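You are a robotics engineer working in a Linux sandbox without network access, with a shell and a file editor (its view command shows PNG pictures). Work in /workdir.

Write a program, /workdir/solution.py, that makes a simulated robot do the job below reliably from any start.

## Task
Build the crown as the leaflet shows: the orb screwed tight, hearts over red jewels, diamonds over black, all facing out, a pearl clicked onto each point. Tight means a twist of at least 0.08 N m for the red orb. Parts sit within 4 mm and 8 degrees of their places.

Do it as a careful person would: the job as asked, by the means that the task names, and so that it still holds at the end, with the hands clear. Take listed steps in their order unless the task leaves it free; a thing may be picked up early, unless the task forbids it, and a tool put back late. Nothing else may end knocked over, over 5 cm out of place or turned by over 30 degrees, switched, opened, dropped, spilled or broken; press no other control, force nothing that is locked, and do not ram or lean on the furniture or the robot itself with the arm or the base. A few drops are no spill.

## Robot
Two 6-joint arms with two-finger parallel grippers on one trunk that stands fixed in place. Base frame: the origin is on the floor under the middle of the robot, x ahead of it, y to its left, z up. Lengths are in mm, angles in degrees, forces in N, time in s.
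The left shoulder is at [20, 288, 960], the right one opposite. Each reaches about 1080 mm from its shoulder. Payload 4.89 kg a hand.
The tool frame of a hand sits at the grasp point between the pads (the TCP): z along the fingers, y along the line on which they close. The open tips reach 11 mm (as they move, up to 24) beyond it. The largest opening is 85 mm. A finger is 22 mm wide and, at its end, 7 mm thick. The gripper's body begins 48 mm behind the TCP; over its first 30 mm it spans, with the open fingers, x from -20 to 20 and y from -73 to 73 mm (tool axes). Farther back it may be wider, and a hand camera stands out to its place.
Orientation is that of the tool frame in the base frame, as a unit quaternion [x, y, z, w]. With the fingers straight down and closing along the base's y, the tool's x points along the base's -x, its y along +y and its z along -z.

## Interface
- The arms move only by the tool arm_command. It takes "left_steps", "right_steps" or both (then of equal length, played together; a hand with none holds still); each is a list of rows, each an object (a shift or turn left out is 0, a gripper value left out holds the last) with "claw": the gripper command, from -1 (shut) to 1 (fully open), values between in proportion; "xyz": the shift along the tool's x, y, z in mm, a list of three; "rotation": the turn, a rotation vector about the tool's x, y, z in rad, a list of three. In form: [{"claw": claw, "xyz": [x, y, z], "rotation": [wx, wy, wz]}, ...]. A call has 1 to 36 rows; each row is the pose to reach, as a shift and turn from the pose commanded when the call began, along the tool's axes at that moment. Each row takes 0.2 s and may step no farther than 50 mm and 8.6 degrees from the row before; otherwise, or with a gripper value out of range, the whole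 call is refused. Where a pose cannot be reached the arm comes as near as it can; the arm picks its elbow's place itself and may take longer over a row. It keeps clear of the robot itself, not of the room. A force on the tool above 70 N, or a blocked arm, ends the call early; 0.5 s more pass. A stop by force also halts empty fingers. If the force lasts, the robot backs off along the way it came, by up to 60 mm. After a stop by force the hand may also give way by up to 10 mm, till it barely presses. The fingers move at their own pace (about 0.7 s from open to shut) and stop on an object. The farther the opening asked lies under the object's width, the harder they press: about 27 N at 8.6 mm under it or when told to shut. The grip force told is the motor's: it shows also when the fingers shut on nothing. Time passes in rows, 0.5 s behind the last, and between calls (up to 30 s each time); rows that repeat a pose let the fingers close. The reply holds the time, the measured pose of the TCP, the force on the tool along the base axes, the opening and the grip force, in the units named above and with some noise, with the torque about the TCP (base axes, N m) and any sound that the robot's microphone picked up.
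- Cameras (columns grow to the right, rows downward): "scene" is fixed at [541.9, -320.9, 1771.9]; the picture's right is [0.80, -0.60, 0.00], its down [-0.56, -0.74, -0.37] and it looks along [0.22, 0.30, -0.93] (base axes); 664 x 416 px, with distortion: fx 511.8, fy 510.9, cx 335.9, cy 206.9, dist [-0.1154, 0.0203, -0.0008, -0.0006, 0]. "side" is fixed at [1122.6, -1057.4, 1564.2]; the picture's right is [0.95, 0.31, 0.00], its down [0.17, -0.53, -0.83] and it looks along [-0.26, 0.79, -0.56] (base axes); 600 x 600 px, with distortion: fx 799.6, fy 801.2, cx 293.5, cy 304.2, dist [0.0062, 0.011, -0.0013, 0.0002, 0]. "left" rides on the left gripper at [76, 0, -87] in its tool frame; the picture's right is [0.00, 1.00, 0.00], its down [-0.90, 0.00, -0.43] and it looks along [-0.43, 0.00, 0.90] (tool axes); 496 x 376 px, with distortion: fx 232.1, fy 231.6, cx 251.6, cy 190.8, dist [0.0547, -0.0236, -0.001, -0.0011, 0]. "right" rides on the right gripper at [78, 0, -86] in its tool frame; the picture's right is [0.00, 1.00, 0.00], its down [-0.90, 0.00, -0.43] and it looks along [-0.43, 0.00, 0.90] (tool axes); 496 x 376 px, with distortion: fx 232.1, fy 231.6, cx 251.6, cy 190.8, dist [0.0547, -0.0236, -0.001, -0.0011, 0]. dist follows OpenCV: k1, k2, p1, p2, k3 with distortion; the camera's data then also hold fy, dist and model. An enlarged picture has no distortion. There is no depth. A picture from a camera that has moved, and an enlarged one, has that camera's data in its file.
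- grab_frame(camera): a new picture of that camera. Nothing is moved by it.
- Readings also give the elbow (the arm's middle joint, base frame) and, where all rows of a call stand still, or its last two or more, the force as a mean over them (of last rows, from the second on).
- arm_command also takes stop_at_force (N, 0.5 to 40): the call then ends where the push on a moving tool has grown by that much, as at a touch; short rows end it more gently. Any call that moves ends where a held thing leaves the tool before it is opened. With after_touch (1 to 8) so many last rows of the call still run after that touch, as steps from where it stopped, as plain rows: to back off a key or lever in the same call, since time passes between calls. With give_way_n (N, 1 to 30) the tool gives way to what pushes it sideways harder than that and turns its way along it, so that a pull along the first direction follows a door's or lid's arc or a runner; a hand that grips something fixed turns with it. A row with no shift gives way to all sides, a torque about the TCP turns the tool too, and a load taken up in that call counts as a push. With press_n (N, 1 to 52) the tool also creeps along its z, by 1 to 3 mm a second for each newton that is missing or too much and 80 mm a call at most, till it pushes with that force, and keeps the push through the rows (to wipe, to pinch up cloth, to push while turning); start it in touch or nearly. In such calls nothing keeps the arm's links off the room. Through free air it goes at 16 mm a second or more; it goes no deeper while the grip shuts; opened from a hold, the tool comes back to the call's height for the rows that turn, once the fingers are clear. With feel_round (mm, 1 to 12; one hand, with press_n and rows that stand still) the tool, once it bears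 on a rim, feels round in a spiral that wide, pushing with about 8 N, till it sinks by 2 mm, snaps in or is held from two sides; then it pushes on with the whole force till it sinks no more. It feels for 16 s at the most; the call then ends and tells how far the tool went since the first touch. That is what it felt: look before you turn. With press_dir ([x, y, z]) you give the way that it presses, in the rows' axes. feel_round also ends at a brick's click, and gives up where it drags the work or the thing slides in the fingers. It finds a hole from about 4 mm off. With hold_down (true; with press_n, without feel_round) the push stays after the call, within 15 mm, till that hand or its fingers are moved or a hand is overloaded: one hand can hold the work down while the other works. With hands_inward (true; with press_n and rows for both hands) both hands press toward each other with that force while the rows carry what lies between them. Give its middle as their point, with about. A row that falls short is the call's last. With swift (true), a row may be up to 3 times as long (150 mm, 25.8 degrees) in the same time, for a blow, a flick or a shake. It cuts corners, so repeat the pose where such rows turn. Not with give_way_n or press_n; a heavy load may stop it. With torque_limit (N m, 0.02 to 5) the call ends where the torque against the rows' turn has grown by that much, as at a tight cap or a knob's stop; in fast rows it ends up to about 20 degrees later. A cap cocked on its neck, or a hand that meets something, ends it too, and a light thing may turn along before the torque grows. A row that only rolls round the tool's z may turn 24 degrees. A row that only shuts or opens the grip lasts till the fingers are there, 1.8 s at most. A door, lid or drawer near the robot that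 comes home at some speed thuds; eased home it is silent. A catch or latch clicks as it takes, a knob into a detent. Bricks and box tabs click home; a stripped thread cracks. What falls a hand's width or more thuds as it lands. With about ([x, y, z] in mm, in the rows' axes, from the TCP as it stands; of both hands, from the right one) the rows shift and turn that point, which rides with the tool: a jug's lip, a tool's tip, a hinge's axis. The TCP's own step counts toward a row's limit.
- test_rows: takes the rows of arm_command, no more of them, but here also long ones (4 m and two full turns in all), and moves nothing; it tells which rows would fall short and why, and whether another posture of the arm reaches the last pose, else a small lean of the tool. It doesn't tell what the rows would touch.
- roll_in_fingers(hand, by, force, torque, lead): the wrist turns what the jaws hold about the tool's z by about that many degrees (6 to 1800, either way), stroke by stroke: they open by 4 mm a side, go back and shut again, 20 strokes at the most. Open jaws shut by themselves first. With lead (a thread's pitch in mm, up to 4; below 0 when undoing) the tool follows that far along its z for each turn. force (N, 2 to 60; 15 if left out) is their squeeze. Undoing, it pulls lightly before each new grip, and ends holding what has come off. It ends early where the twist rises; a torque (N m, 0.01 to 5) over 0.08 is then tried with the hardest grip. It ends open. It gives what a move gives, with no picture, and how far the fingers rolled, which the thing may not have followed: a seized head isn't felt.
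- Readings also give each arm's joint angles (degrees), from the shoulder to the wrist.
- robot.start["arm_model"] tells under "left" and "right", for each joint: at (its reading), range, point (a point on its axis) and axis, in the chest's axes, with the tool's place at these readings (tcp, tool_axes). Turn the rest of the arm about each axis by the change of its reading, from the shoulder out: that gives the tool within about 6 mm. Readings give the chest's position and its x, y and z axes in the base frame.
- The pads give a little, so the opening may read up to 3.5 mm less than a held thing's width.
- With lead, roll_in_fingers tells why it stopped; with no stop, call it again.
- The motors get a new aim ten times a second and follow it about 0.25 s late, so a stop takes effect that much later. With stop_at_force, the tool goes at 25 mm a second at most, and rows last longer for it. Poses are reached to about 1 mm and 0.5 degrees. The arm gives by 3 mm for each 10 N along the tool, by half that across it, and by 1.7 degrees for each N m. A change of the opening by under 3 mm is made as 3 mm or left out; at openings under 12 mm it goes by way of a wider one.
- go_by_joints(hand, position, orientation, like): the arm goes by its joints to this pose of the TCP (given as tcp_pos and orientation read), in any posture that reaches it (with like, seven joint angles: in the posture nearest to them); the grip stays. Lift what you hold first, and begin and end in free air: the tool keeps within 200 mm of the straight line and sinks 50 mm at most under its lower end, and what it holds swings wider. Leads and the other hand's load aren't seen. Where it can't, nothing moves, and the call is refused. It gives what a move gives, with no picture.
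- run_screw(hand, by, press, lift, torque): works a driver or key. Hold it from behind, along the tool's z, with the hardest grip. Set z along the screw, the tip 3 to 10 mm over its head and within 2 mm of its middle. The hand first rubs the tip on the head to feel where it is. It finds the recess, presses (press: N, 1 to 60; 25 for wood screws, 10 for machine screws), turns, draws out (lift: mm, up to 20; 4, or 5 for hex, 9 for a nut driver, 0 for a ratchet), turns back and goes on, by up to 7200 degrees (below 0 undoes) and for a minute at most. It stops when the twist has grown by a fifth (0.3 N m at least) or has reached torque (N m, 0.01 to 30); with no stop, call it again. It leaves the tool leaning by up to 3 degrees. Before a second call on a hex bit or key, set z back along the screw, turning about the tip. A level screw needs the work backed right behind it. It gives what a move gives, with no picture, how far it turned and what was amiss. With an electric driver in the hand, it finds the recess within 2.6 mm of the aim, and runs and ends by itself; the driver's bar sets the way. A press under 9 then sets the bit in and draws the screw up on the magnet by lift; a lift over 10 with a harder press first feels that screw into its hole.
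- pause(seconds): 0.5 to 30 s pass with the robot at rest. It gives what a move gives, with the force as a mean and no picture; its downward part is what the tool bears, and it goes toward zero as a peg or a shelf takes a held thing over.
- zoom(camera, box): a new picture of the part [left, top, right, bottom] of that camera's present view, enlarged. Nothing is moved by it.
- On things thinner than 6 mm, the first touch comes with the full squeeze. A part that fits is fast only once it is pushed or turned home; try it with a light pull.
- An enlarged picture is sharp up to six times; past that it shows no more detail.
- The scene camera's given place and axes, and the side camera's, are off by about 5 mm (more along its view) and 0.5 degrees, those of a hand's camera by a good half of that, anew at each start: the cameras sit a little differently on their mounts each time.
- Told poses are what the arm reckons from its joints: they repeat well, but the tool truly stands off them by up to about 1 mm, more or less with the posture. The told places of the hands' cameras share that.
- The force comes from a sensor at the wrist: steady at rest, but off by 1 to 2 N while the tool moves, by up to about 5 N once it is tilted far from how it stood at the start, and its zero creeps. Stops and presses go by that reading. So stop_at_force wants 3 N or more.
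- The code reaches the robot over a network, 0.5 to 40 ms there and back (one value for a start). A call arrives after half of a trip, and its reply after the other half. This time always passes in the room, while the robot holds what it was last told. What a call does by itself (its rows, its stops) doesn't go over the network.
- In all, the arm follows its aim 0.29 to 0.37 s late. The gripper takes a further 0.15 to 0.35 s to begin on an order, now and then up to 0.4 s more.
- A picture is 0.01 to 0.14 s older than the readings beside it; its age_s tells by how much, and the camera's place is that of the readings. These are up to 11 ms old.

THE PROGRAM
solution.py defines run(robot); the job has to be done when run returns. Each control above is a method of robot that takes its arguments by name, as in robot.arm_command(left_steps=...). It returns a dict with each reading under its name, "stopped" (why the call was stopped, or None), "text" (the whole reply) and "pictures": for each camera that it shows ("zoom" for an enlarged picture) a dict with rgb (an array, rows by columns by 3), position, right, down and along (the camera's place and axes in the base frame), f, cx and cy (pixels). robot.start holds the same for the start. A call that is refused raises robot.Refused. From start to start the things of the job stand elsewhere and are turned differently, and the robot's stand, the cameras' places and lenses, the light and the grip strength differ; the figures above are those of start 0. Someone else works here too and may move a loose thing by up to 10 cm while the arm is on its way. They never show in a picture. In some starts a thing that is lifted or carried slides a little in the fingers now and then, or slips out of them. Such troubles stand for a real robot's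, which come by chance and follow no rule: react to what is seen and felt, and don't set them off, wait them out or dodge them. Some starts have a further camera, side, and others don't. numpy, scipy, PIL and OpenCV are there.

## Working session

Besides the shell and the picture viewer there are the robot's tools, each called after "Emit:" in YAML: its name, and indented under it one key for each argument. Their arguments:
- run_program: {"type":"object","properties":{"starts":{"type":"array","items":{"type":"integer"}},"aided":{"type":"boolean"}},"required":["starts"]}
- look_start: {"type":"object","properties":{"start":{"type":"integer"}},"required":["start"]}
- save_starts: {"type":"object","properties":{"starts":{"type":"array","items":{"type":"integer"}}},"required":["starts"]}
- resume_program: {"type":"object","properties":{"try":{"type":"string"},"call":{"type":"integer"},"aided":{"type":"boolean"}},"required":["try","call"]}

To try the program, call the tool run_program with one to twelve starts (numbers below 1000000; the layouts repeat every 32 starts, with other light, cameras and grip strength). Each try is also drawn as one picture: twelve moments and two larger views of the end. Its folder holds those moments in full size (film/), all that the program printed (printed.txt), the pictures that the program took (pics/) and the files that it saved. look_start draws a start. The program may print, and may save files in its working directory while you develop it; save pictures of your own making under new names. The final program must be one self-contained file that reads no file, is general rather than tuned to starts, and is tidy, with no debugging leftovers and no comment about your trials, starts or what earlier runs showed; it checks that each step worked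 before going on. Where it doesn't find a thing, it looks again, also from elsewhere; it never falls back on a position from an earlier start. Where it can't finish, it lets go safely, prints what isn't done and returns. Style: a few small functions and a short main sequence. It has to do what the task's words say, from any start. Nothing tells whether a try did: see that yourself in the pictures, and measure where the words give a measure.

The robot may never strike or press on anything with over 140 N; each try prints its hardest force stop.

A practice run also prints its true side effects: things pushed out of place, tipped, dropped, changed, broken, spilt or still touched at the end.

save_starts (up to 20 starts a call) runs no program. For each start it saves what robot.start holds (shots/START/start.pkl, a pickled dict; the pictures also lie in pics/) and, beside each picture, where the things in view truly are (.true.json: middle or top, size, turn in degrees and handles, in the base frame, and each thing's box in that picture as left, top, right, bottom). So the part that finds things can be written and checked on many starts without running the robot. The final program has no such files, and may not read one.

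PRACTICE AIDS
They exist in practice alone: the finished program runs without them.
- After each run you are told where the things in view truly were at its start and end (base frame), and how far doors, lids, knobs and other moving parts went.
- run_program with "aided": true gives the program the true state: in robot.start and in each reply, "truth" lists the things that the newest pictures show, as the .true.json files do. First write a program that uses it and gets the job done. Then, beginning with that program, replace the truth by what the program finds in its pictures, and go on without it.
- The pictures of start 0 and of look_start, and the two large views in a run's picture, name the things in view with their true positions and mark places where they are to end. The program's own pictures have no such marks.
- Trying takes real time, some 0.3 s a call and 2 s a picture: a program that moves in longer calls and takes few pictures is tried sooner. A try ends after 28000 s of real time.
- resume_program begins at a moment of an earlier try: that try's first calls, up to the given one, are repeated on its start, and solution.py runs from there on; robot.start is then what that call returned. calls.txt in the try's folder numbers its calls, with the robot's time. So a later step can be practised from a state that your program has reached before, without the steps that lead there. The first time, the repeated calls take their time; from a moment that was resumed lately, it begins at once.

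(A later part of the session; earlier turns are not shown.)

```bash
cd /workdir; cat src/a_geometry.py src/b_parts.py src/c_arm.py
```

```text
"""Builds the costume crown: the orb, three hearts, three diamonds, six pearls.

Lengths are in mm and angles in degrees. A pose is a 4x4 matrix in the base frame.
"""
import collections
import itertools

import cv2
import numpy as np
from scipy.ndimage import gaussian_filter1d, maximum_filter1d
from scipy.spatial import ConvexHull, cKDTree
from scipy.spatial.transform import Rotation

TABLE = 740.0


class Trouble(Exception):
    """A step did not work out; the bench is looked over again before the next try."""


# ---------------------------------------------------------------- poses

def shift(x=0.0, y=0.0, z=0.0):
    pose = np.eye(4)
    pose[:3, 3] = x, y, z
    return pose


def spin(rotvec):
    pose = np.eye(4)
    pose[:3, :3] = Rotation.from_rotvec(rotvec, degrees=True).as_matrix()
    return pose


def yaw(angle):
    return spin([0, 0, angle])


def pitch(angle):
    return spin([0, angle, 0])


def raised(pose, height):
    return shift(z=height) @ pose


def carry(pose, points):
    return np.asarray(points, float) @ pose[:3, :3].T + pose[:3, 3]


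def place(pose):
    return pose[:3, 3]


def rotvec(pose):
    return Rotation.from_matrix(pose[:3, :3]).as_rotvec(degrees=True)


def azimuth(vector):
    return np.degrees(np.arctan2(vector[1], vector[0]))


def lean(pose):
    """The angle between the pose's z and the vertical."""
    return np.degrees(np.arccos(np.clip(pose[2, 2], -1, 1)))


def levelled(pose, height=0.0):
    """The pose set upright at this height over the table."""
    return shift(*place(pose)[:2], TABLE + height) @ yaw(azimuth(pose[:3, 0]))


def wrap(angle, period=360):
    return (angle + period / 2) % period - period / 2


def pointing(heading, tilt):
    """Fingers down, then tilted toward heading; with tilt > 0 the camera is on the lower side."""
    return yaw(heading) @ pitch(180 - tilt)


inv, norm = np.linalg.inv, np.linalg.norm


# ---------------------------------------------------------------- the parts, as sets of convex pieces

def box(xs, ys, zs):
    return np.array(list(itertools.product(xs, ys, zs)), float)


def lathe(*rings, count=36):
    """A body of revolution round z through the given (radius, height) rings."""
    a = np.linspace(0, 2 * np.pi, count, endpoint=False)
    return np.vstack([np.c_[r * np.cos(a), r * np.sin(a), np.full(count, z)] for r, z in rings])


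def sphere(radius):
    return lathe(*[(radius * np.sin(a), radius * np.cos(a)) for a in np.linspace(0, np.pi, 31)], count=60)


def plate(levels):
    """Slabs of a point's plate, 4 thick, between the given (half width, height) levels."""
    return [np.vstack([box([-2, 2], [-w, w], [z]) for w, z in pair]) for pair in zip(levels, levels[1:])]


def finial(top):
    return [lathe((3.6, top - 11.3), (5.5, top - 8.2), (5.5, top - 6.5)), lathe((2.5, top - 6.5), (2.5, top - 0.6), (1.9, top))]


RIM, SLOT_RADIUS, WASHER, STUD, BAND_RADIUS = 46.0, 76.0, 63.5, 72.5, 91.0
TAB, PIN, BLOCK_SEAT, BLOCK_PITCH = 20.0, 6.5, 27.0, 70.0
HEIGHT = {"heart": 84.5, "diamond": 62.5}      # from a point's shoulder to the top of its pin
PROFILE = {"heart": [(32.8, 0), (32.8, 5.8), (19.2, 22), (9.6, 46.7), (3.6, 73.2)],
           "diamond": [(32.8, 0), (32.8, 5.8), (19.2, 15), (8.9, 34.8), (3.6, 51.2)]}
RADIUS = {"orb": 14.9, "pearl": 9.0}
FOOT = {"orb": 23.8, "pearl": 11.0}            # from a ball's middle to the underside of its gold foot
FOOT_RADIUS = {"orb": 12.0, "pearl": 7.0}
LYING = {"orb": 82.5, "pearl": 79.0}           # how far a ball's axis leans when it lies on its side

# Origins: a point's shoulder (x out of its face), a ball's middle, and the table under the band
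# (x toward a red jewel) or under a block (x the way its points face).
SHAPES = {
    "heart": plate(PROFILE["heart"]) + finial(HEIGHT["heart"]),
    "diamond": plate(PROFILE["diamond"]) + finial(HEIGHT["diamond"]),
    "orb": [sphere(RADIUS["orb"]), lathe((11.8, -FOOT["orb"]), (11.8, -13))],
    "pearl": [sphere(RADIUS["pearl"]), lathe((6.5, -FOOT["pearl"]), (7.1, -6))],
    "band": [lathe((91, 0), (91, 16), (86, 18), (86, RIM)), lathe((60, RIM - 12), (13, WASHER), (3, STUD))],
    "block": [box([-105, 105], [-36, 36], [0, 7])]
             + [box([x - 8, x + 8], [-30, 30], [7, 27]) for x in (-BLOCK_PITCH, 0, BLOCK_PITCH)],
}


def band_top():
    """The faces of the band that look up: the rim, the slots' housings and the washer."""
    rim = [np.vstack([carry(yaw(a), [[82.9, 0, RIM], [86.1, 0, RIM]]) for a in (start, start + 6)])
           for start in range(0, 360, 6)]
    housings = [carry(yaw(a), box([69.5, 83.4], [-11.5, 11.5], [RIM])) for a in range(0, 360, 60)]
    return rim + housings + [lathe((12.9, WASHER))]


def point_top(kind):
    """The faces of a point that look up: the plate's two narrow edges and the finial."""
    levels = PROFILE[kind][1:]
    return [np.vstack([box([-2, 2], [side * w], [z]) for w, z in pair])
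            for pair in zip(levels, levels[1:]) for side in (1, -1)] + finial(HEIGHT[kind])


# What the cameras look for: pieces with their materials.
MODELS = {
    "heart": [(piece, "gold") for piece in SHAPES["heart"]],
    "diamond": [(piece, "gold") for piece in SHAPES["diamond"]],
    "held heart": [(piece, "gold") for piece in point_top("heart")],
    "held diamond": [(piece, "gold") for piece in point_top("diamond")],
    "orb": list(zip(SHAPES["orb"], ("red", "gold"))),
    "pearl": list(zip(SHAPES["pearl"], ("white", "gold"))),
    "band": [(piece, "gold") for piece in band_top()],
    "block": [(piece, "wood") for piece in SHAPES["block"]],
    "pads": [(box([11], [44.25 * side, 49.35 * side], [-26.35, 7.9]), "pad") for side in (1, -1)],
}


def top_surface(pieces, step):
    """Points on the upper side of a shape, on a grid of the given step."""
    cloud = []
    for piece in pieces:
        faces = ConvexHull(piece).equations
        low, high = piece.min(0), piece.max(0)
        grid = box(*[np.linspace(low[i], high[i], int((high[i] - low[i]) / step) + 2) for i in (0, 1)], [0])
        upper = faces[faces[:, 2] > 1e-6]
        grid[:, 2] = (-(grid @ upper[:, :3].T + upper[:, 3]) / upper[:, 2]).min(1)
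        cloud.append(grid[(grid @ faces[:, :3].T + faces[:, 3]).max(1) < 0.1])
    return np.vstack(cloud + [piece[::max(1, len(piece) // 80)] for piece in pieces])


CLOUDS = {kind: top_surface(pieces, 6 if kind in ("band", "block") else 3) for kind, pieces in SHAPES.items()}


class Thing:
    """Something on the table, or riding on its parent: a hand, a block, the band or a point."""

    def __init__(self, kind, pose, parent=None):
        self.kind, self.parent, self.pose = kind, parent, pose
        self.seen = False  # by a hand's camera, where it is now

    @property
    def pose(self):
        return self.parent.pose @ self.local if self.parent else self.local

    @pose.setter
    def pose(self, pose):
        self.local = inv(self.parent.pose) @ pose if self.parent else pose

    def attach(self, parent):
        self.parent, self.pose = parent, self.pose

    def rides_on(self, other):
        return self is other or (self.parent is not None and self.parent.rides_on(other))

    def cloud(self):
        return carry(self.pose, CLOUDS[self.kind])


def slot_pose(band, index):
    """Where a point's shoulder belongs; the even slots are over red jewels."""
    return band @ yaw(60 * index) @ shift(SLOT_RADIUS, 0, RIM)


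# ---------------------------------------------------------------- reach and clearance

UPPER_ARM, FOREARM, WRIST_SIDE, WRIST_LINK, HAND_LENGTH = 425.0, 392.0, 134.0, 100.0, 242.0
STRETCH_LIMIT, ROLL_LIMIT, PARK_HEIGHT = 809.0, 168.0, 1100.0


def shoulder(side):
    return np.array([60.0, 420.0 * side, 960.0])


def posture(side, pose):
    """How far the arm is stretched, the last joint's angle, and points along wrist and forearm."""
    wrist = place(pose) - HAND_LENGTH * pose[:3, 2] - shoulder(side)
    heading = np.arctan2(wrist[1], wrist[0]) + side * np.arcsin(min(1, WRIST_SIDE / norm(wrist[:2])))
    across = np.array([-np.sin(heading), np.cos(heading), 0])
    link = np.cross(pose[:3, 2], across)
    knuckle = wrist - WRIST_LINK * link / norm(link)
    end = knuckle + side * WRIST_SIDE * across
    stretch = norm(end)
    along = (stretch ** 2 + UPPER_ARM ** 2 - FOREARM ** 2) / (2 * stretch)
    elbow = (along * end + np.sqrt(max(0, UPPER_ARM ** 2 - along ** 2)) * np.cross(end, across)) / stretch
    links = np.vstack([wrist, np.linspace(knuckle, end, 3), np.linspace(end, elbow, 7)[1:4]])
    return stretch, np.degrees(np.arctan2(-across @ pose[:3, 0], across @ pose[:3, 1])), links + shoulder(side)


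def ease(side, *poses):
    """What is left of the arm's reach and roll at the worst of these poses; below 0 is out of reach."""
    states = [posture(side, pose) for pose in poses]
    return min(min(STRETCH_LIMIT - stretch, ROLL_LIMIT - abs(roll)) for stretch, roll, _ in states)


def fingertip(opening):
    """How far the fingertips stand beyond the TCP; the fingers swing on links 57.5 long."""
    return np.sqrt(57.5 ** 2 - (opening / 2 - 5.7) ** 2) - 33


def hand_boxes(opening):
    """Low and high corners of boxes round the hand's +y half, in the tool frame."""
    half, tip = opening / 2, fingertip(opening)
    return np.array([
        [[-11, half, tip - 38], [11, half + 7.5, tip]],
        [[-8, half, tip - 38], [8, half + 13, tip - 6]],
        [[-14, 0, -32], [14, half + 38, tip - 38]],
        [[-17, 0, -52], [17, 52 + opening / 3, -32]],
        [[-20, 0, -92], [20, 64 + opening / 9, -52]],
        [[-38, 0, -250], [38, 38, -92]],
        [[-56, 0, -125], [-30, 20, -76]],
        [[38, 0, -120], [98, 17, -77]]])


def hand_pieces(opening):
    return [box(*zip(low, high)) * [1, side, 1] for low, high in hand_boxes(opening) for side in (1, -1)]


def clearance(side, pose, opening, cloud):
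    """The least distance from hand and arm to the cloud of obstacles."""
    near = carry(inv(pose), cloud[norm(cloud - carry(pose, [0, 0, -90]), axis=1) < 180])
    near[:, 1] = abs(near[:, 1])
    gap = 50.0
    for low, high in hand_boxes(opening):
        outside = np.maximum(low - near, near - high)
        gap = (norm(np.maximum(outside, 0), axis=1) + np.minimum(outside[:, [0, 2]].max(1), 0)
               * (outside[:, 1] < 0)).min(initial=gap)
    links = posture(side, pose)[2]
    tall = cloud[cloud[:, 2] > links[:, 2].min() - 110]
    return min([gap] + [norm(tall - link, axis=1).min(initial=200) - 60 for link in links])


def headroom(pose, opening):
    """The height of the hand's lowest corner over the table."""
    return carry(pose, np.vstack(hand_pieces(opening)))[:, 2].min() - TABLE


def attitude(pose):
    """The tool's tilt from straight down, as a rotation vector, and its heading."""
    axis = np.cross([0, 0, -1], pose[:3, 2])
    tilt = axis * (180 - lean(pose)) / max(norm(axis), 1e-9)
    return tilt, azimuth(-(spin(-tilt) @ pose)[:3, 0])


def between(side, start, goal, step=45.0):
    """Rows from start to goal that set off and arrive gently, rolling the way that the wrist can."""
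    (tilt, heading), (goal_tilt, goal_heading) = attitude(start), attitude(goal)
    roll = posture(side, goal)[1] - posture(side, start)[1]
    turn, way = roll + wrap(goal_heading - heading - roll), place(goal) - place(start)
    count = int(1.6 * max(norm(way) / step, (abs(turn) + norm(goal_tilt - tilt)) / 8.4)) + 1
    return [shift(*(place(start) + part * way)) @ spin(tilt + part * (goal_tilt - tilt)) @ pointing(heading + part * turn, 0)
            for part in (1 - np.cos(np.linspace(0, np.pi, count + 1)[1:])) / 2]


def within_reach(side, pose):
    """The pose, drawn toward the shoulder as far as the arm needs."""
    inward = (shoulder(side) - place(pose)) * [1, 1, 0]
    while posture(side, pose)[0] > STRETCH_LIMIT:
        pose = shift(*(3 * inward / norm(inward))) @ pose
    return pose
```

```bash
cd /workdir; cat src/d_sight.py src/e_hand.py
```

```text
# ---------------------------------------------------------------- pictures

# For each material the bounds of green / red, of blue / green and of the brightness.
MATERIALS = {
    "cloth": ((1.08, 9), (0.45, 1.0), (15, 300)),
    "gold": ((0.3, 9), (0, 0.38), (15, 300)),
    "wood": ((0.45, 0.85), (0, 0.7), (25, 300)),
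    "red": ((0, 0.45), (0.45, 9), (25, 300)),
    "white": ((0.78, 1.1), (0.68, 1.2), (75, 300)),
    "black": ((0.75, 9), (0.6, 9), (0, 45)),
    "pad": ((0.78, 1.1), (0.68, 1.2), (45, 300)),
}


def likeness(rgb, material):
    """How much these colours are those of the material, from 0 to 1."""
    red, green, blue = np.moveaxis(rgb + 4, -1, 0)
    result = 1.0
    for value, (low, high), soft in zip((green / red, blue / green, rgb.max(-1)), MATERIALS[material], (0.1, 0.14, 20)):
        result = result * np.clip(np.minimum(value - low if low else soft, high - value) / soft + 0.5, 0, 1)
    return result


class Picture:
    def __init__(self, data):
        self.rgb = cv2.GaussianBlur(data["rgb"].astype(np.float32), (0, 0), 0.6)
        self.view = shift(*data["position"])
        self.view[:3, :3] = np.transpose([data["right"], data["down"], data["along"]])
        self.focal, self.middle = np.array([data["f"], data.get("fy", data["f"])]), np.array([data["cx"], data["cy"]])
        self.distortion = data.get("dist", np.zeros(5))
        self.hidden = np.zeros(self.rgb.shape[:2], np.uint8)

    def project(self, points):
        seen = (points - place(self.view)) @ self.view[:3, :3]
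        flat = np.clip(seen[..., :2] / np.maximum(seen[..., 2:], 1), -1.3, 1.3)
        square = (flat ** 2).sum(-1, keepdims=True)
        k1, k2, p1, p2, _ = self.distortion
        bent = flat * (1 + k1 * square + k2 * square ** 2 + 2 * flat @ [[p2], [p1]]) + square * [p2, p1]
        return bent * self.focal + self.middle

    def sample(self, pixels):
        """The colours at a table of pixel places; black outside the picture."""
        return cv2.remap(self.rgb, pixels.astype(np.float32), None, cv2.INTER_LINEAR)

    def shows(self, points, material):
        """For each of a table of points, how much it looks like the material."""
        return likeness(self.sample(self.project(np.array(points, ndmin=3))), material)

    def hide(self, pose, pieces, margin=3):
        """Marks the pixels that these pieces cover as telling nothing about other things."""
        for piece in pieces:
            hull = cv2.convexHull(self.project(carry(pose, piece)).round().astype(np.int32))
            cv2.polylines(cv2.fillConvexPoly(self.hidden, hull, 1), [hull], True, 1, 2 * margin)

    def covers(self, pixels):
        return cv2.remap(self.hidden, np.array(pixels, np.float32, ndmin=3), None, cv2.INTER_NEAREST) > 0


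class Map:
    """A picture redrawn as a map of the level at some height over the table."""

    def __init__(self, picture, height, middle=(770, 0), extent=(500, 750), step=2.0):
        xs, ys = [np.arange(m - e, m + e, step) for m, e in zip(middle, extent)]
        self.points = np.stack(np.meshgrid(xs, ys, [TABLE + height], indexing="ij"), -1)[:, :, 0]
        self.rgb, self.step = picture.sample(picture.project(self.points)), step

    def mask(self, material):
        return likeness(self.rgb, material).astype(np.float32)

    def mean(self, material, zone, size, angle=0):
        """For each place, the material's share of the zone(x, y) laid there at this angle."""
        span = np.arange(-(size // self.step), size // self.step + 1) * self.step
        grid = carry(yaw(-angle), box(span, span, [0])).reshape(len(span), len(span), 3)
        kernel = zone(grid[..., 0], grid[..., 1]).astype(np.float32)
        return cv2.filter2D(self.mask(material), -1, kernel / kernel.sum(), borderType=cv2.BORDER_CONSTANT)

    def ring(self, material, inner, outer):
        return self.mean(material, lambda x, y: (inner <= np.hypot(x, y)) & (np.hypot(x, y) <= outer), outer)

    def peaks(self, score, least, spacing):
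        """The cells of the highest scores, best first."""
        score, found = score.copy(), []
        while score.max() > least:
            found.append(np.unravel_index(score.argmax(), score.shape))
            score[norm(self.points - self.points[found[-1]], axis=-1) < spacing] = 0
        return found


def outline(picture, pose, pieces):
    """Points round the pieces' joint outline: their places on the thing, outward directions and piece numbers."""
    hulls, samples = [], []
    for number, piece in enumerate(pieces):
        pixels = picture.project(carry(pose, piece))
        ring = cv2.convexHull(pixels.astype(np.float32), returnPoints=False)[:, 0]
        sides = pixels[np.roll(ring, -1)] - pixels[ring]
        lengths = norm(sides, axis=1)
        outward = sides[:, ::-1] * [1, -1] / np.maximum(lengths, 1e-9)[:, None]
        hulls.append((outward, (pixels[ring] * outward).sum(1)))
        along = np.interp(np.arange(1, lengths.sum(), 3), np.r_[0, lengths.cumsum()], np.arange(len(ring) + 1))
        side, part = along.astype(int), along[:, None] % 1
        points = piece[ring[side]] * (1 - part) + piece[np.roll(ring, -1)[side]] * part
        samples.append(np.c_[points, outward[side], np.full(len(side), number)])
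    samples = np.vstack(samples)
    beyond = picture.project(carry(pose, samples[:, :3])) + samples[:, 3:5]
    keep = ((beyond > 5) & (beyond < np.array(picture.rgb.shape[1::-1]) - 5)).all(1)
    keep &= ~picture.covers(beyond)[0]
    for outward, offsets in hulls:
        keep &= (beyond @ outward.T - offsets).max(1) > 0
    return samples[keep, :3], samples[keep, 3:5], samples[keep, 5].astype(int)


OFFSETS = np.arange(-45, 45.1, 0.5)


def edges_across(picture, pixels, outward, materials, depth):
    """For each outline point and each of OFFSETS: how well an edge there suits the border of its material.

    The colours on the two sides of an edge are taken depth steps away from it.
    """
    strips = picture.sample(pixels[:, None] + OFFSETS[:, None] * outward[:, None])
    change = norm(gaussian_filter1d(strips, 2, axis=1, order=1), axis=-1)
    body = np.zeros_like(change)
    for material in set(materials):
        rows = materials == material
        body[rows] = likeness(strips[rows], material) * strips[rows].max(-1)
    inner, outer = np.roll(body, depth, axis=1), np.roll(body, -depth, axis=1)
    suits = np.clip(2 * (inner - outer) / (inner + outer + 20), 0, 1)
    peak = (change >= np.roll(change, 1, axis=1)) & (change > np.roll(change, -1, axis=1))
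    foremost = change / (maximum_filter1d(change, 2 * depth, axis=1) + 0.01)
    return peak * foremost * change ** 2 / (change ** 2 + 1.5) * (0.1 + 0.9 * suits)


def settle(picture, model, moved, step):
    """Draws the outline of the model at the pose moved(step) onto the edges near it."""
    pieces, materials = zip(*model)
    depth = int(np.clip(2 * picture.focal[0] / norm(place(moved(step)) - place(picture.view)), 5, 16))
    for blurs in ((14, 10, 7, 5), (5, 3.5, 2.5, 1.8), (1.8, 1.4, 1.1, 1.0)):
        points, outward, numbers = outline(picture, moved(step), pieces)
        if len(points) < 20:
            return 0.0, step
        pixels = picture.project(carry(moved(step), points))
        slopes = np.array([((picture.project(carry(moved(step + nudge), points)) - pixels) * outward).sum(1)
                           for nudge in 0.01 * np.eye(6)]).T / 0.01
        edges, change = edges_across(picture, pixels, outward, np.array(materials)[numbers], depth), np.zeros(6)
        for blur in np.repeat(blurs, 5):
            pull = edges * np.exp(-0.5 * ((OFFSETS - (slopes @ change)[:, None]) / blur) ** 2)
            weight = 0.3 / blur ** 2 / (pull.sum(1) + 0.3)
            change = np.linalg.solve((slopes.T * (weight * pull.sum(1))) @ slopes + np.eye(6),
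                                     slopes.T @ (weight * (pull @ OFFSETS)) - step)
        step = step + change
    return pull.max(1).mean(), step


def fit(picture, pose, model, spread, pivot=(0, 0, 0), tries=8):
    """The pose near the given one that best lays the model's outline on edges, and the share that lies on them.

    spread tells how unsure the given pose is: along its axes, and about them through the pivot.
    """
    def moved(step):
        return pose @ shift(*(pivot + step[:3] * spread[:3])) @ spin(step[3:] * spread[3:]) @ inv(shift(*pivot))

    starts = np.r_[np.zeros((1, 6)), np.random.default_rng(0).normal(size=(tries - 1, 6))]
    share, step = max((settle(picture, model, moved, start) for start in starts),
                      key=lambda result: result[0] - 0.002 * result[1] @ result[1])
    return moved(step), share


# ---------------------------------------------------------------- a hand

class Hand:
    def __init__(self, robot, name):
        self.robot, self.name, self.side = robot, name, 1 if name == "left" else -1
        self.read(robot.start)
        self.aim, self.held = self.pose, None
        self.lens = Picture(robot.start["pictures"][name])
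        self.mount = inv(self.pose) @ self.lens.view

    def read(self, reply):
        self.pose = shift(*reply[self.name + "_tcp_pos"])
        self.pose[:3, :3] = Rotation.from_quat(reply[self.name + "_orientation"]).as_matrix()
        self.width, self.report = reply[self.name + "_width"], reply["text"]
        self.force, self.torque = np.array(reply[self.name + "_force"]), np.array(reply[self.name + "_wrist_torque"])

    def rides_on(self, other):
        return self is other

    def follow(self, poses, opening=None, **limits):
        """Runs through the poses; tells whether one of the limits ended the run."""
        claw = {} if opening is None else {"claw": opening / 42.5 - 1}
        for first in range(0, len(poses), 21):
            steps = [inv(self.aim) @ pose for pose in poses[first:first + 21]]
            rows = [{"xyz": place(s).tolist(), "rotation": np.radians(rotvec(s)).tolist(), **claw} for s in steps]
            reply = self.robot.arm_command(**{self.name + "_steps": rows}, **limits)
            self.read(reply)
            if reply["stopped"] or "out of reach" in reply["text"]:
                self.aim = self.pose
                if limits and reply["stopped"]:
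                    return True
                raise Trouble(f"the {self.name} hand was stopped: {reply['stopped'] or 'out of reach'}")
            self.aim = poses[first + len(steps) - 1]
        return False

    def move(self, goal, step=30.0, **limits):
        return self.follow(between(self.side, self.aim, goal, step) + [goal], **limits)

    def grip(self, opening):
        self.follow([self.aim], opening)

    def gap(self, pose, opening, obstacles):
        """How near the hand at this pose, with what it holds, comes to the obstacles (a tree of points)."""
        gap = clearance(self.side, pose, opening, obstacles.data)
        if self.held:
            gap = min(gap, obstacles.query(carry(pose @ self.held.local, CLOUDS[self.held.kind][::5]))[0].min())
        return gap

    def travel(self, goal, cloud, opening=None):
        """Goes to the goal by the lowest way that is well clear of the cloud."""
        obstacles, width = cKDTree(cloud), max(self.width, opening or 0)
        ends = [(end, min(self.gap(end, width, obstacles), 25)) for end in (self.aim, goal)]
        for lift in range(0, 301, 30):
            corners = [self.aim] + [raised(end, np.clip(PARK_HEIGHT - end[2, 3], 0, lift)) for end, _ in ends] + [goal]
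            way = [within_reach(self.side, pose) for a, b in zip(corners, corners[1:]) for pose in between(self.side, a, b)]
            if all(self.gap(pose, width, obstacles)
                   > min(22, *[gap - 3 + 0.15 * norm(place(pose) - place(end)) for end, gap in ends]) for pose in way):
                self.follow(way + way[-1:], opening)
                self.aim = self.pose
                return
        raise Trouble(f"there is no free way for the {self.name} hand")

    def park(self, cloud):
        home = shift(380, 500 * self.side, PARK_HEIGHT) @ pointing(0, 0)
        if norm(place(home) - place(self.pose)) > 5:
            self.travel(home, cloud)

    def look(self, points, margin):
        """An enlarged picture of these points and of some mm round them."""
        self.lens.view = self.pose @ self.mount
        pixels = self.lens.project(np.vstack([np.add(points, corner) for corner in margin * np.r_[np.eye(3), -np.eye(3)]]))
        size = self.lens.rgb.shape[1::-1]
        low, high = np.clip(pixels.min(0), 0, size), np.clip(pixels.max(0), 0, size)
        if (high - low).min() < 10:
            raise Trouble(f"the {self.name} camera is looking elsewhere")
        reply = self.robot.zoom(camera=self.name, box=np.r_[low, high].round().astype(int).tolist())
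        picture = Picture(reply["pictures"]["zoom"])
        picture.view = self.lens.view
        return picture

    def calibrate(self):
        """Finds how the camera really sits, from where it sees the open fingers."""
        picture = self.look(carry(self.pose, np.vstack([piece for piece, _ in MODELS["pads"]])), 8)
        seen, share = fit(picture, self.pose, MODELS["pads"], (3, 3, 3, 0.3, 0.3, 0.3), tries=20)
        if share > 0.3:
            self.mount = inv(seen) @ picture.view
```

```bash
cd /workdir; cat src/f_find.py src/g_bench.py
```

```text
# ---------------------------------------------------------------- finding things

def spot_things(picture):
    """The band, the blocks and the loose balls, roughly, from a picture of the table."""
    def off_block(x, y):
        return np.maximum(abs(x) - 105, abs(y) - 36)

    things, level = [], Map(picture, RIM)
    for cell in level.peaks(level.ring("red", 16, 50) * level.ring("gold", 72, 90), 0.05, 2000):
        things.append(Thing("band", shift(*level.points[cell][:2], TABLE)))
    for kind, material, height, shine in (("orb", "red", RADIUS["orb"], 0), ("pearl", "white", FOOT["pearl"], 1.6)):
        level, size = Map(picture, height), RADIUS[kind]
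        score = level.ring(material, 0, 0.7 * size) - 2 * level.ring(material, size + 4, size + 9)
        score *= level.ring("cloth", size + 3, size + 10)
        score *= cv2.GaussianBlur(level.rgb[..., 2], (0, 0), 1.5) > shine * cv2.GaussianBlur(level.rgb[..., 2], (0, 0), 7)
        things += [Thing(kind, shift(*level.points[cell])) for cell in level.peaks(score, 0.35, 2 * size)]
    level, angles = Map(picture, 10, step=3.0), range(0, 180, 4)
    scores = np.array([level.mean("wood", lambda x, y: off_block(x, y) < 0, 130, angle)
                       * level.mean("cloth", lambda x, y: abs(off_block(x, y) - 8) < 6, 130, angle) for angle in angles])
    for cell in level.peaks(scores.max(0), 0.58, 90)[:2]:
        things.append(Thing("block", shift(*level.points[cell][:2], TABLE) @ yaw(angles[scores.argmax(0)[cell]])))
    return things


def spot_clutter(picture, things):
    """A cloud over whatever else stands on the table, and the places where the cloth lies open."""
    level = Map(picture, 0, step=4.0)
    cloth = cv2.morphologyEx((level.mask("cloth") > 0.3).astype(np.uint8), cv2.MORPH_OPEN, np.ones((3, 3)))
    table = cv2.fillConvexPoly(np.zeros_like(cloth), cv2.convexHull(cv2.findNonZero(cloth)), 1)
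    known = np.zeros(picture.rgb.shape[:2], np.uint8)
    for thing in things:
        hull = cv2.convexHull(picture.project(thing.cloud()).round().astype(np.int32))
        cv2.polylines(cv2.fillConvexPoly(known, hull, 1), [hull], True, 1, 10)
    known = cv2.remap(known, picture.project(level.points).astype(np.float32), None, cv2.INTER_NEAREST)
    other = cv2.morphologyEx((1 - cloth) * (1 - known), cv2.MORPH_OPEN, np.ones((3, 3)))
    heights = np.minimum(25 + 2 * level.step * cv2.distanceTransform(other, cv2.DIST_L2, 3), 265)
    inside = (other * cv2.erode(table, np.ones((5, 5))))[::2, ::2] > 0
    room = level.step * cv2.distanceTransform(cloth, cv2.DIST_L2, 3)
    return (level.points + heights[..., None] * [0, 0, 1])[::2, ::2][inside], level.points[::5, ::5][room[::5, ::5] > 50]


def settle_on(picture, thing, spread, least, pivot=(0, 0, 0), tries=8, model=None):
    """Corrects the thing's pose from the picture, or raises Trouble if it is not there."""
    pose, share = fit(picture, thing.pose, model or MODELS[thing.kind], spread, pivot, tries)
    if share < least:
        thing.seen = False
        raise Trouble(f"the {thing.kind} is not where it was expected")
    thing.pose = pose


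def find_band(hand, band, riders, spread):
    """Corrects the band's pose; the riders are the things that stand on it or are held before it."""
    picture = hand.look(carry(band.pose, lathe((88, RIM), (88, 22))), 5 + 2 * spread)
    picture.hide(hand.pose, hand_pieces(hand.width)[:10])
    band.pose = levelled(band.pose)
    if spread > 3:
        settle_on(picture, band, (spread, spread, 1, 0.2, 0.2, 0.5), 0.15, (0, 0, RIM), tries=12)
        frame = np.r_[box([71], np.linspace(-10, 10, 5), [RIM]), box([73.5, 76.5, 79.5], [-10.4, 10.4], [RIM])]
        turns = np.arange(-30, 30)
        marks = np.array([np.vstack([carry(band.pose @ yaw(turn + a), frame) for a in range(0, 360, 60)]) for turn in turns])
        bright = (picture.shows(marks, "gold") * picture.sample(picture.project(marks)).max(-1)).mean(1)
        band.pose = band.pose @ yaw(turns[bright.argmax()])
    for thing in riders:
        picture.hide(thing.pose, SHAPES[thing.kind])
    settle_on(picture, band, (2, 2, 1, 0.2, 0.2, 3), 0.35, (0, 0, RIM), tries=4)
    return picture


def read_jewels(picture, band):
    """Turns the band's frame so that its x points at a red jewel."""
    votes = 0
    for index in range(6):
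        jewel = slot_pose(band.pose, index) @ shift(12, 0, -16)
        sight = carry(inv(jewel), place(picture.view))
        if sight[0] > 0.15 * norm(sight):
            votes += (-1) ** index * (2 * picture.shows(carry(jewel, box([0], [-2, 0, 2], [-2, 0, 2])), "red").mean() - 1)
    if abs(votes) < 0.4:
        raise Trouble("the jewels cannot be told apart")
    band.pose = band.pose @ yaw(0 if votes > 0 else 60)


def read_block(picture, block):
    """The points that stand in the block: their outlines tell their kind, their emblems the way they face."""
    points = []
    for x in (-BLOCK_PITCH, 0, BLOCK_PITCH):
        seat = block.pose @ shift(x, 0, BLOCK_SEAT)
        seat = seat @ yaw(0 if carry(inv(seat), place(picture.view))[0] > 0 else 180)
        fits = {kind: fit(picture, seat, MODELS[kind], (1.5, 1.5, 0.5, 1, 1, 1), tries=2) for kind in HEIGHT}
        kind = max(fits, key=lambda kind: fits[kind][1])
        pose, share = fits[kind]
        if share > 0.3:
            plain = picture.shows(carry(pose, box([3], [-3, 0, 3], [11, 14, 17])), "gold").mean() > 0.5
            points.append(Thing(kind, seat @ yaw(180 * plain), block))
    return points


def find_ball(hand, ball):
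    """Corrects the pose of a loose ball, which may stand on its foot or lie on its side."""
    kind, picture = ball.kind, hand.look(place(ball.pose), 42)
    size, material = RADIUS[kind], MODELS[kind][0][1]
    picture.hide(hand.pose, hand_pieces(hand.width)[:4], 0)
    level = Map(picture, place(ball.pose)[2] - TABLE, place(ball.pose)[:2], (45, 45), 1.0)
    cells = level.peaks(level.ring(material, 0, size) - level.ring(material, size + 3, size + 8), 0.4, 20)
    rough = min([level.points[cell] for cell in cells], key=lambda p: norm(p - place(ball.pose)), default=place(ball.pose))
    sight = place(fit(picture, shift(*rough), MODELS[kind][:1], (3, 3, 4, 1, 1, 1), tries=3)[0]) - place(picture.view)

    def resting(height):
        return shift(*(place(picture.view) + sight * (TABLE + height - picture.view[2, 3]) / sight[2]))

    fits = [fit(picture, resting(FOOT[kind]), MODELS[kind], (1.5, 1.5, 0.7, 0.1, 0.1, 0.1), tries=2)]
    fits += [fit(picture, resting(size) @ yaw(a) @ pitch(LYING[kind]), MODELS[kind], (0.7, 1.5, 1.5, 10, 0.5, 0.1), tries=1)
             for a in range(0, 360, 20)]
    pose, share = max(fits, key=lambda result: result[1] + 0.04 * result[0][:3, 2] @ ball.pose[:3, 2])
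    if share < 0.35:
        raise Trouble(f"the {kind} is not where it was expected")
    ball.pose = pose


def find_point(hand, point):
    """Corrects the pose of a point that stands in a block or in the band."""
    picture = hand.look(carry(point.pose, np.vstack(SHAPES[point.kind])), 10)
    settle_on(picture, point, (2, 2, 1, 1.5, 1.5, 2), 0.25)


def find_pin(hand, point):
    top = (0, 0, HEIGHT[point.kind] - PIN)
    picture = hand.look(carry(point.pose, top), 20)
    picture.hide(hand.pose, hand_pieces(hand.width)[:4])
    picture.hide(hand.held.pose, SHAPES["pearl"])
    settle_on(picture, point, (2, 2, 0.5, 1, 1, 1.5), 0.3, top)


def find_slide(picture, point):
    """How a point has slid and turned between the pads, roughly: by where its collar and its wings' ends show."""
    (wing, shoulder_top), collar = PROFILE[point.kind][1], HEIGHT[point.kind] - PIN
    ring = lathe((1, 0), count=12)
    gold = np.r_[ring * 4.4 + [0, 0, collar], box([-1, 1], [1.2 - wing, 3 - wing, wing - 3, wing - 1.2], [shoulder_top + 1.5])]
    bare = np.r_[ring[abs(ring[:, 0]) > 0.6] * 6.6 + [0, 0, collar - 1],
                 box([-1, 1], [-1.2 - wing, -3 - wing, wing + 3, wing + 1.2], [shoulder_top / 2])]
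    slides, options = box([0], np.arange(-16, 17), np.arange(-28, 8, 2)), []
    for turn in np.arange(-60, 61, 1.5):
        turned = shift(z=25) @ spin([turn, 0, 0]) @ shift(z=-25)
        marks = carry(point.pose, carry(turned, np.r_[gold, bare]) + slides[:, None])
        scores = picture.shows(marks, "gold") @ np.r_[np.ones(len(gold)), -np.ones(len(bare))]
        scores -= 0.05 * (norm(slides, axis=1) + abs(turn))
        options.append((scores.max(), shift(*slides[scores.argmax()]) @ turned))
    return max(options, key=lambda option: option[0])[1]


def find_held_ball(hand):
    """The pads keep a ball midway between them, but it may sink or turn; its sides cannot be made out."""
    ball = hand.held
    ball.local = shift(y=-ball.local[1, 3]) @ ball.local
    picture = hand.look(place(ball.pose), FOOT[ball.kind] + 6)
    picture.hide(hand.pose, hand_pieces(hand.width - 2)[:2], 4)
    settle_on(picture, ball, (0.3, 0.3, 2, 2, 2, 0.1), 0.3, tries=4)


def find_held_point(hand):
    """The pads keep the plate flat, with or without its raised emblem between them, but it may slide."""
    point = hand.held
    point.pose = point.pose @ shift(inv(point.local)[0, 3] - np.clip(hand.width / 2 - 2, 0, 1))
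    picture = hand.look(carry(point.pose, np.vstack(SHAPES[point.kind])), 16)
    point.pose = point.pose @ find_slide(picture, point)
    settle_on(picture, point, (0.2, 1.5, 3, 2, 0.1, 0.1), 0.4, (0, 0, 25), 4, MODELS["held " + point.kind])


class Bench:
    """The two hands, and what is known of the things on the table."""

    def __init__(self, robot):
        self.robot, self.hands = robot, [Hand(robot, "left"), Hand(robot, "right")]
        self.things, self.band, self.tight = [], None, False
        self.clutter, self.open_places, self.scene_error = np.zeros((1, 3)), np.zeros((0, 3)), np.zeros(3)

    def mounted(self, *kinds):
        return [thing for thing in self.things if thing.kind in kinds and thing.rides_on(self.band)]

    def spare(self, *kinds):
        return [thing for thing in self.things if thing.kind in kinds and not thing.rides_on(self.band)]

    def obstacles(self, without=None):
        return np.vstack([self.clutter] + [thing.cloud() for thing in self.things
                                           if thing is not without and thing.parent not in self.hands])

    def go(self, hand, goal, opening=None):
        """Sends one hand to the goal, with the other out of its way."""
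        self.hands[self.hands[0] is hand].park(self.obstacles())
        hand.travel(goal, self.obstacles(), opening)

    def park(self):
        for hand in self.hands:
            hand.park(self.obstacles())

    def note(self, picture):
        """Takes in the things that a picture of the table shows; returns them."""
        found = []
        for thing in spot_things(picture):
            if thing.kind in RADIUS and any(norm(np.subtract(*picture.project(np.array([place(thing.pose), place(other.pose)])))) < 8
                                            for other in self.things if other.kind == thing.kind and other.parent):
                continue
            gaps = {other: norm(place(other.pose) - place(thing.pose))
                    for other in self.things if other.kind == thing.kind and not other.parent and other not in found}
            known = min(gaps, key=gaps.get, default=None)
            if known is None or gaps[known] > (12 if thing.kind in RADIUS else 150):
                self.things.append(thing)
                known = thing
            elif gaps[known] > 10:
                turn = wrap(azimuth(thing.pose[:3, 0]) - azimuth(known.pose[:3, 0]), 180) * (thing.kind == "block")
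                known.pose, known.seen = shift(*(place(thing.pose) - place(known.pose))) @ known.pose @ yaw(turn), False
            found.append(known)
        return found

    def survey(self):
        """Looks over the table with the arms out of the way, then closely at a band or block that is new or has moved."""
        self.park()
        picture = Picture(self.robot.grab_frame(camera="scene")["pictures"]["scene"])
        picture.view = shift(*self.scene_error) @ picture.view
        found = self.note(picture)
        self.things = [thing for thing in self.things if thing in found or thing.parent or thing.kind not in RADIUS]
        self.clutter, self.open_places = spot_clutter(picture, self.things)
        if self.band is None:
            self.meet_band()
        if not self.band.seen:
            self.inspect_band()
        for block in self.spare("block"):
            if not block.seen:
                self.inspect_block(block)

    def meet_band(self):
        """The first close look at the band also shows by how much the scene camera is off."""
        if not self.spare("band"):
            self.search("band")
        band = self.spare("band")[0]
        rough = place(band.pose)
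        self.inspect_band(band)
        self.band, self.scene_error = band, (place(band.pose) - rough) * [1, 1, 0]
        self.clutter, self.open_places = self.clutter + self.scene_error, self.open_places + self.scene_error
        for thing in self.spare("block", "orb", "pearl"):
            thing.pose = shift(*self.scene_error) @ thing.pose

    def search(self, kind):
        """Looks for a thing that the scene camera does not show, with the hands' cameras."""
        for hand, y, tilt in itertools.product(self.hands, (50, 380), (0, -25)):
            self.go(hand, within_reach(hand.side, shift(700, y * hand.side, 1060) @ pointing(0, tilt)), None if hand.held else 85)
            self.note(Picture(self.robot.grab_frame(camera=hand.name)["pictures"][hand.name]))
            if self.spare(kind):
                return
        raise Trouble(f"no {kind} is to be seen")

    def view(self, target, headings, slant):
        """Brings an empty hand's camera to look at the target, at some slant from the vertical."""
        cloud, options = self.obstacles(), []
        for hand, heading, extra in itertools.product(self.hands, headings, (0, 10)):
            tool = pointing(heading, slant + extra - 20)
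            eye = target - 250 * pointing(heading, slant + extra)[:3, 2]
            tool = shift(*(eye - place(tool @ hand.mount))) @ tool
            if not hand.held and clearance(hand.side, tool, 85, cloud) > 20:
                options.append((min(ease(hand.side, tool), 100) - extra - 0.02 * norm(target - shoulder(hand.side)), hand, tool))
        if not options:
            raise Trouble("there is no room to look from")
        _, hand, tool = max(options, key=lambda option: option[0])
        self.go(hand, within_reach(hand.side, tool), 85)
        return hand

    def inspect_band(self, band=None):
        band = band or self.band
        hand = self.view(carry(band.pose, [0, 0, RIM]), range(-45, 46, 15), 48)
        picture = find_band(hand, band, self.mounted("orb", *HEIGHT), 10)
        if not self.mounted(*HEIGHT):
            read_jewels(picture, band)
        band.seen = True

    def inspect_block(self, block):
        heading = wrap(azimuth(block.pose[:3, 0]), 180)
        hand = self.view(carry(block.pose, [0, 0, 30]), [heading + turn for turn in (-35, 35, 145, 215)], 40)
        picture = hand.look(carry(block.pose, np.r_[SHAPES["block"][0], box([-BLOCK_PITCH, BLOCK_PITCH], [0], [112])]), 12)
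        settle_on(picture, block, (5, 5, 0.2, 0.1, 0.1, 3), 0.2)
        block.pose = levelled(block.pose)
        self.things = [thing for thing in self.things if thing.parent is not block] + read_block(picture, block)
        block.seen = True
```

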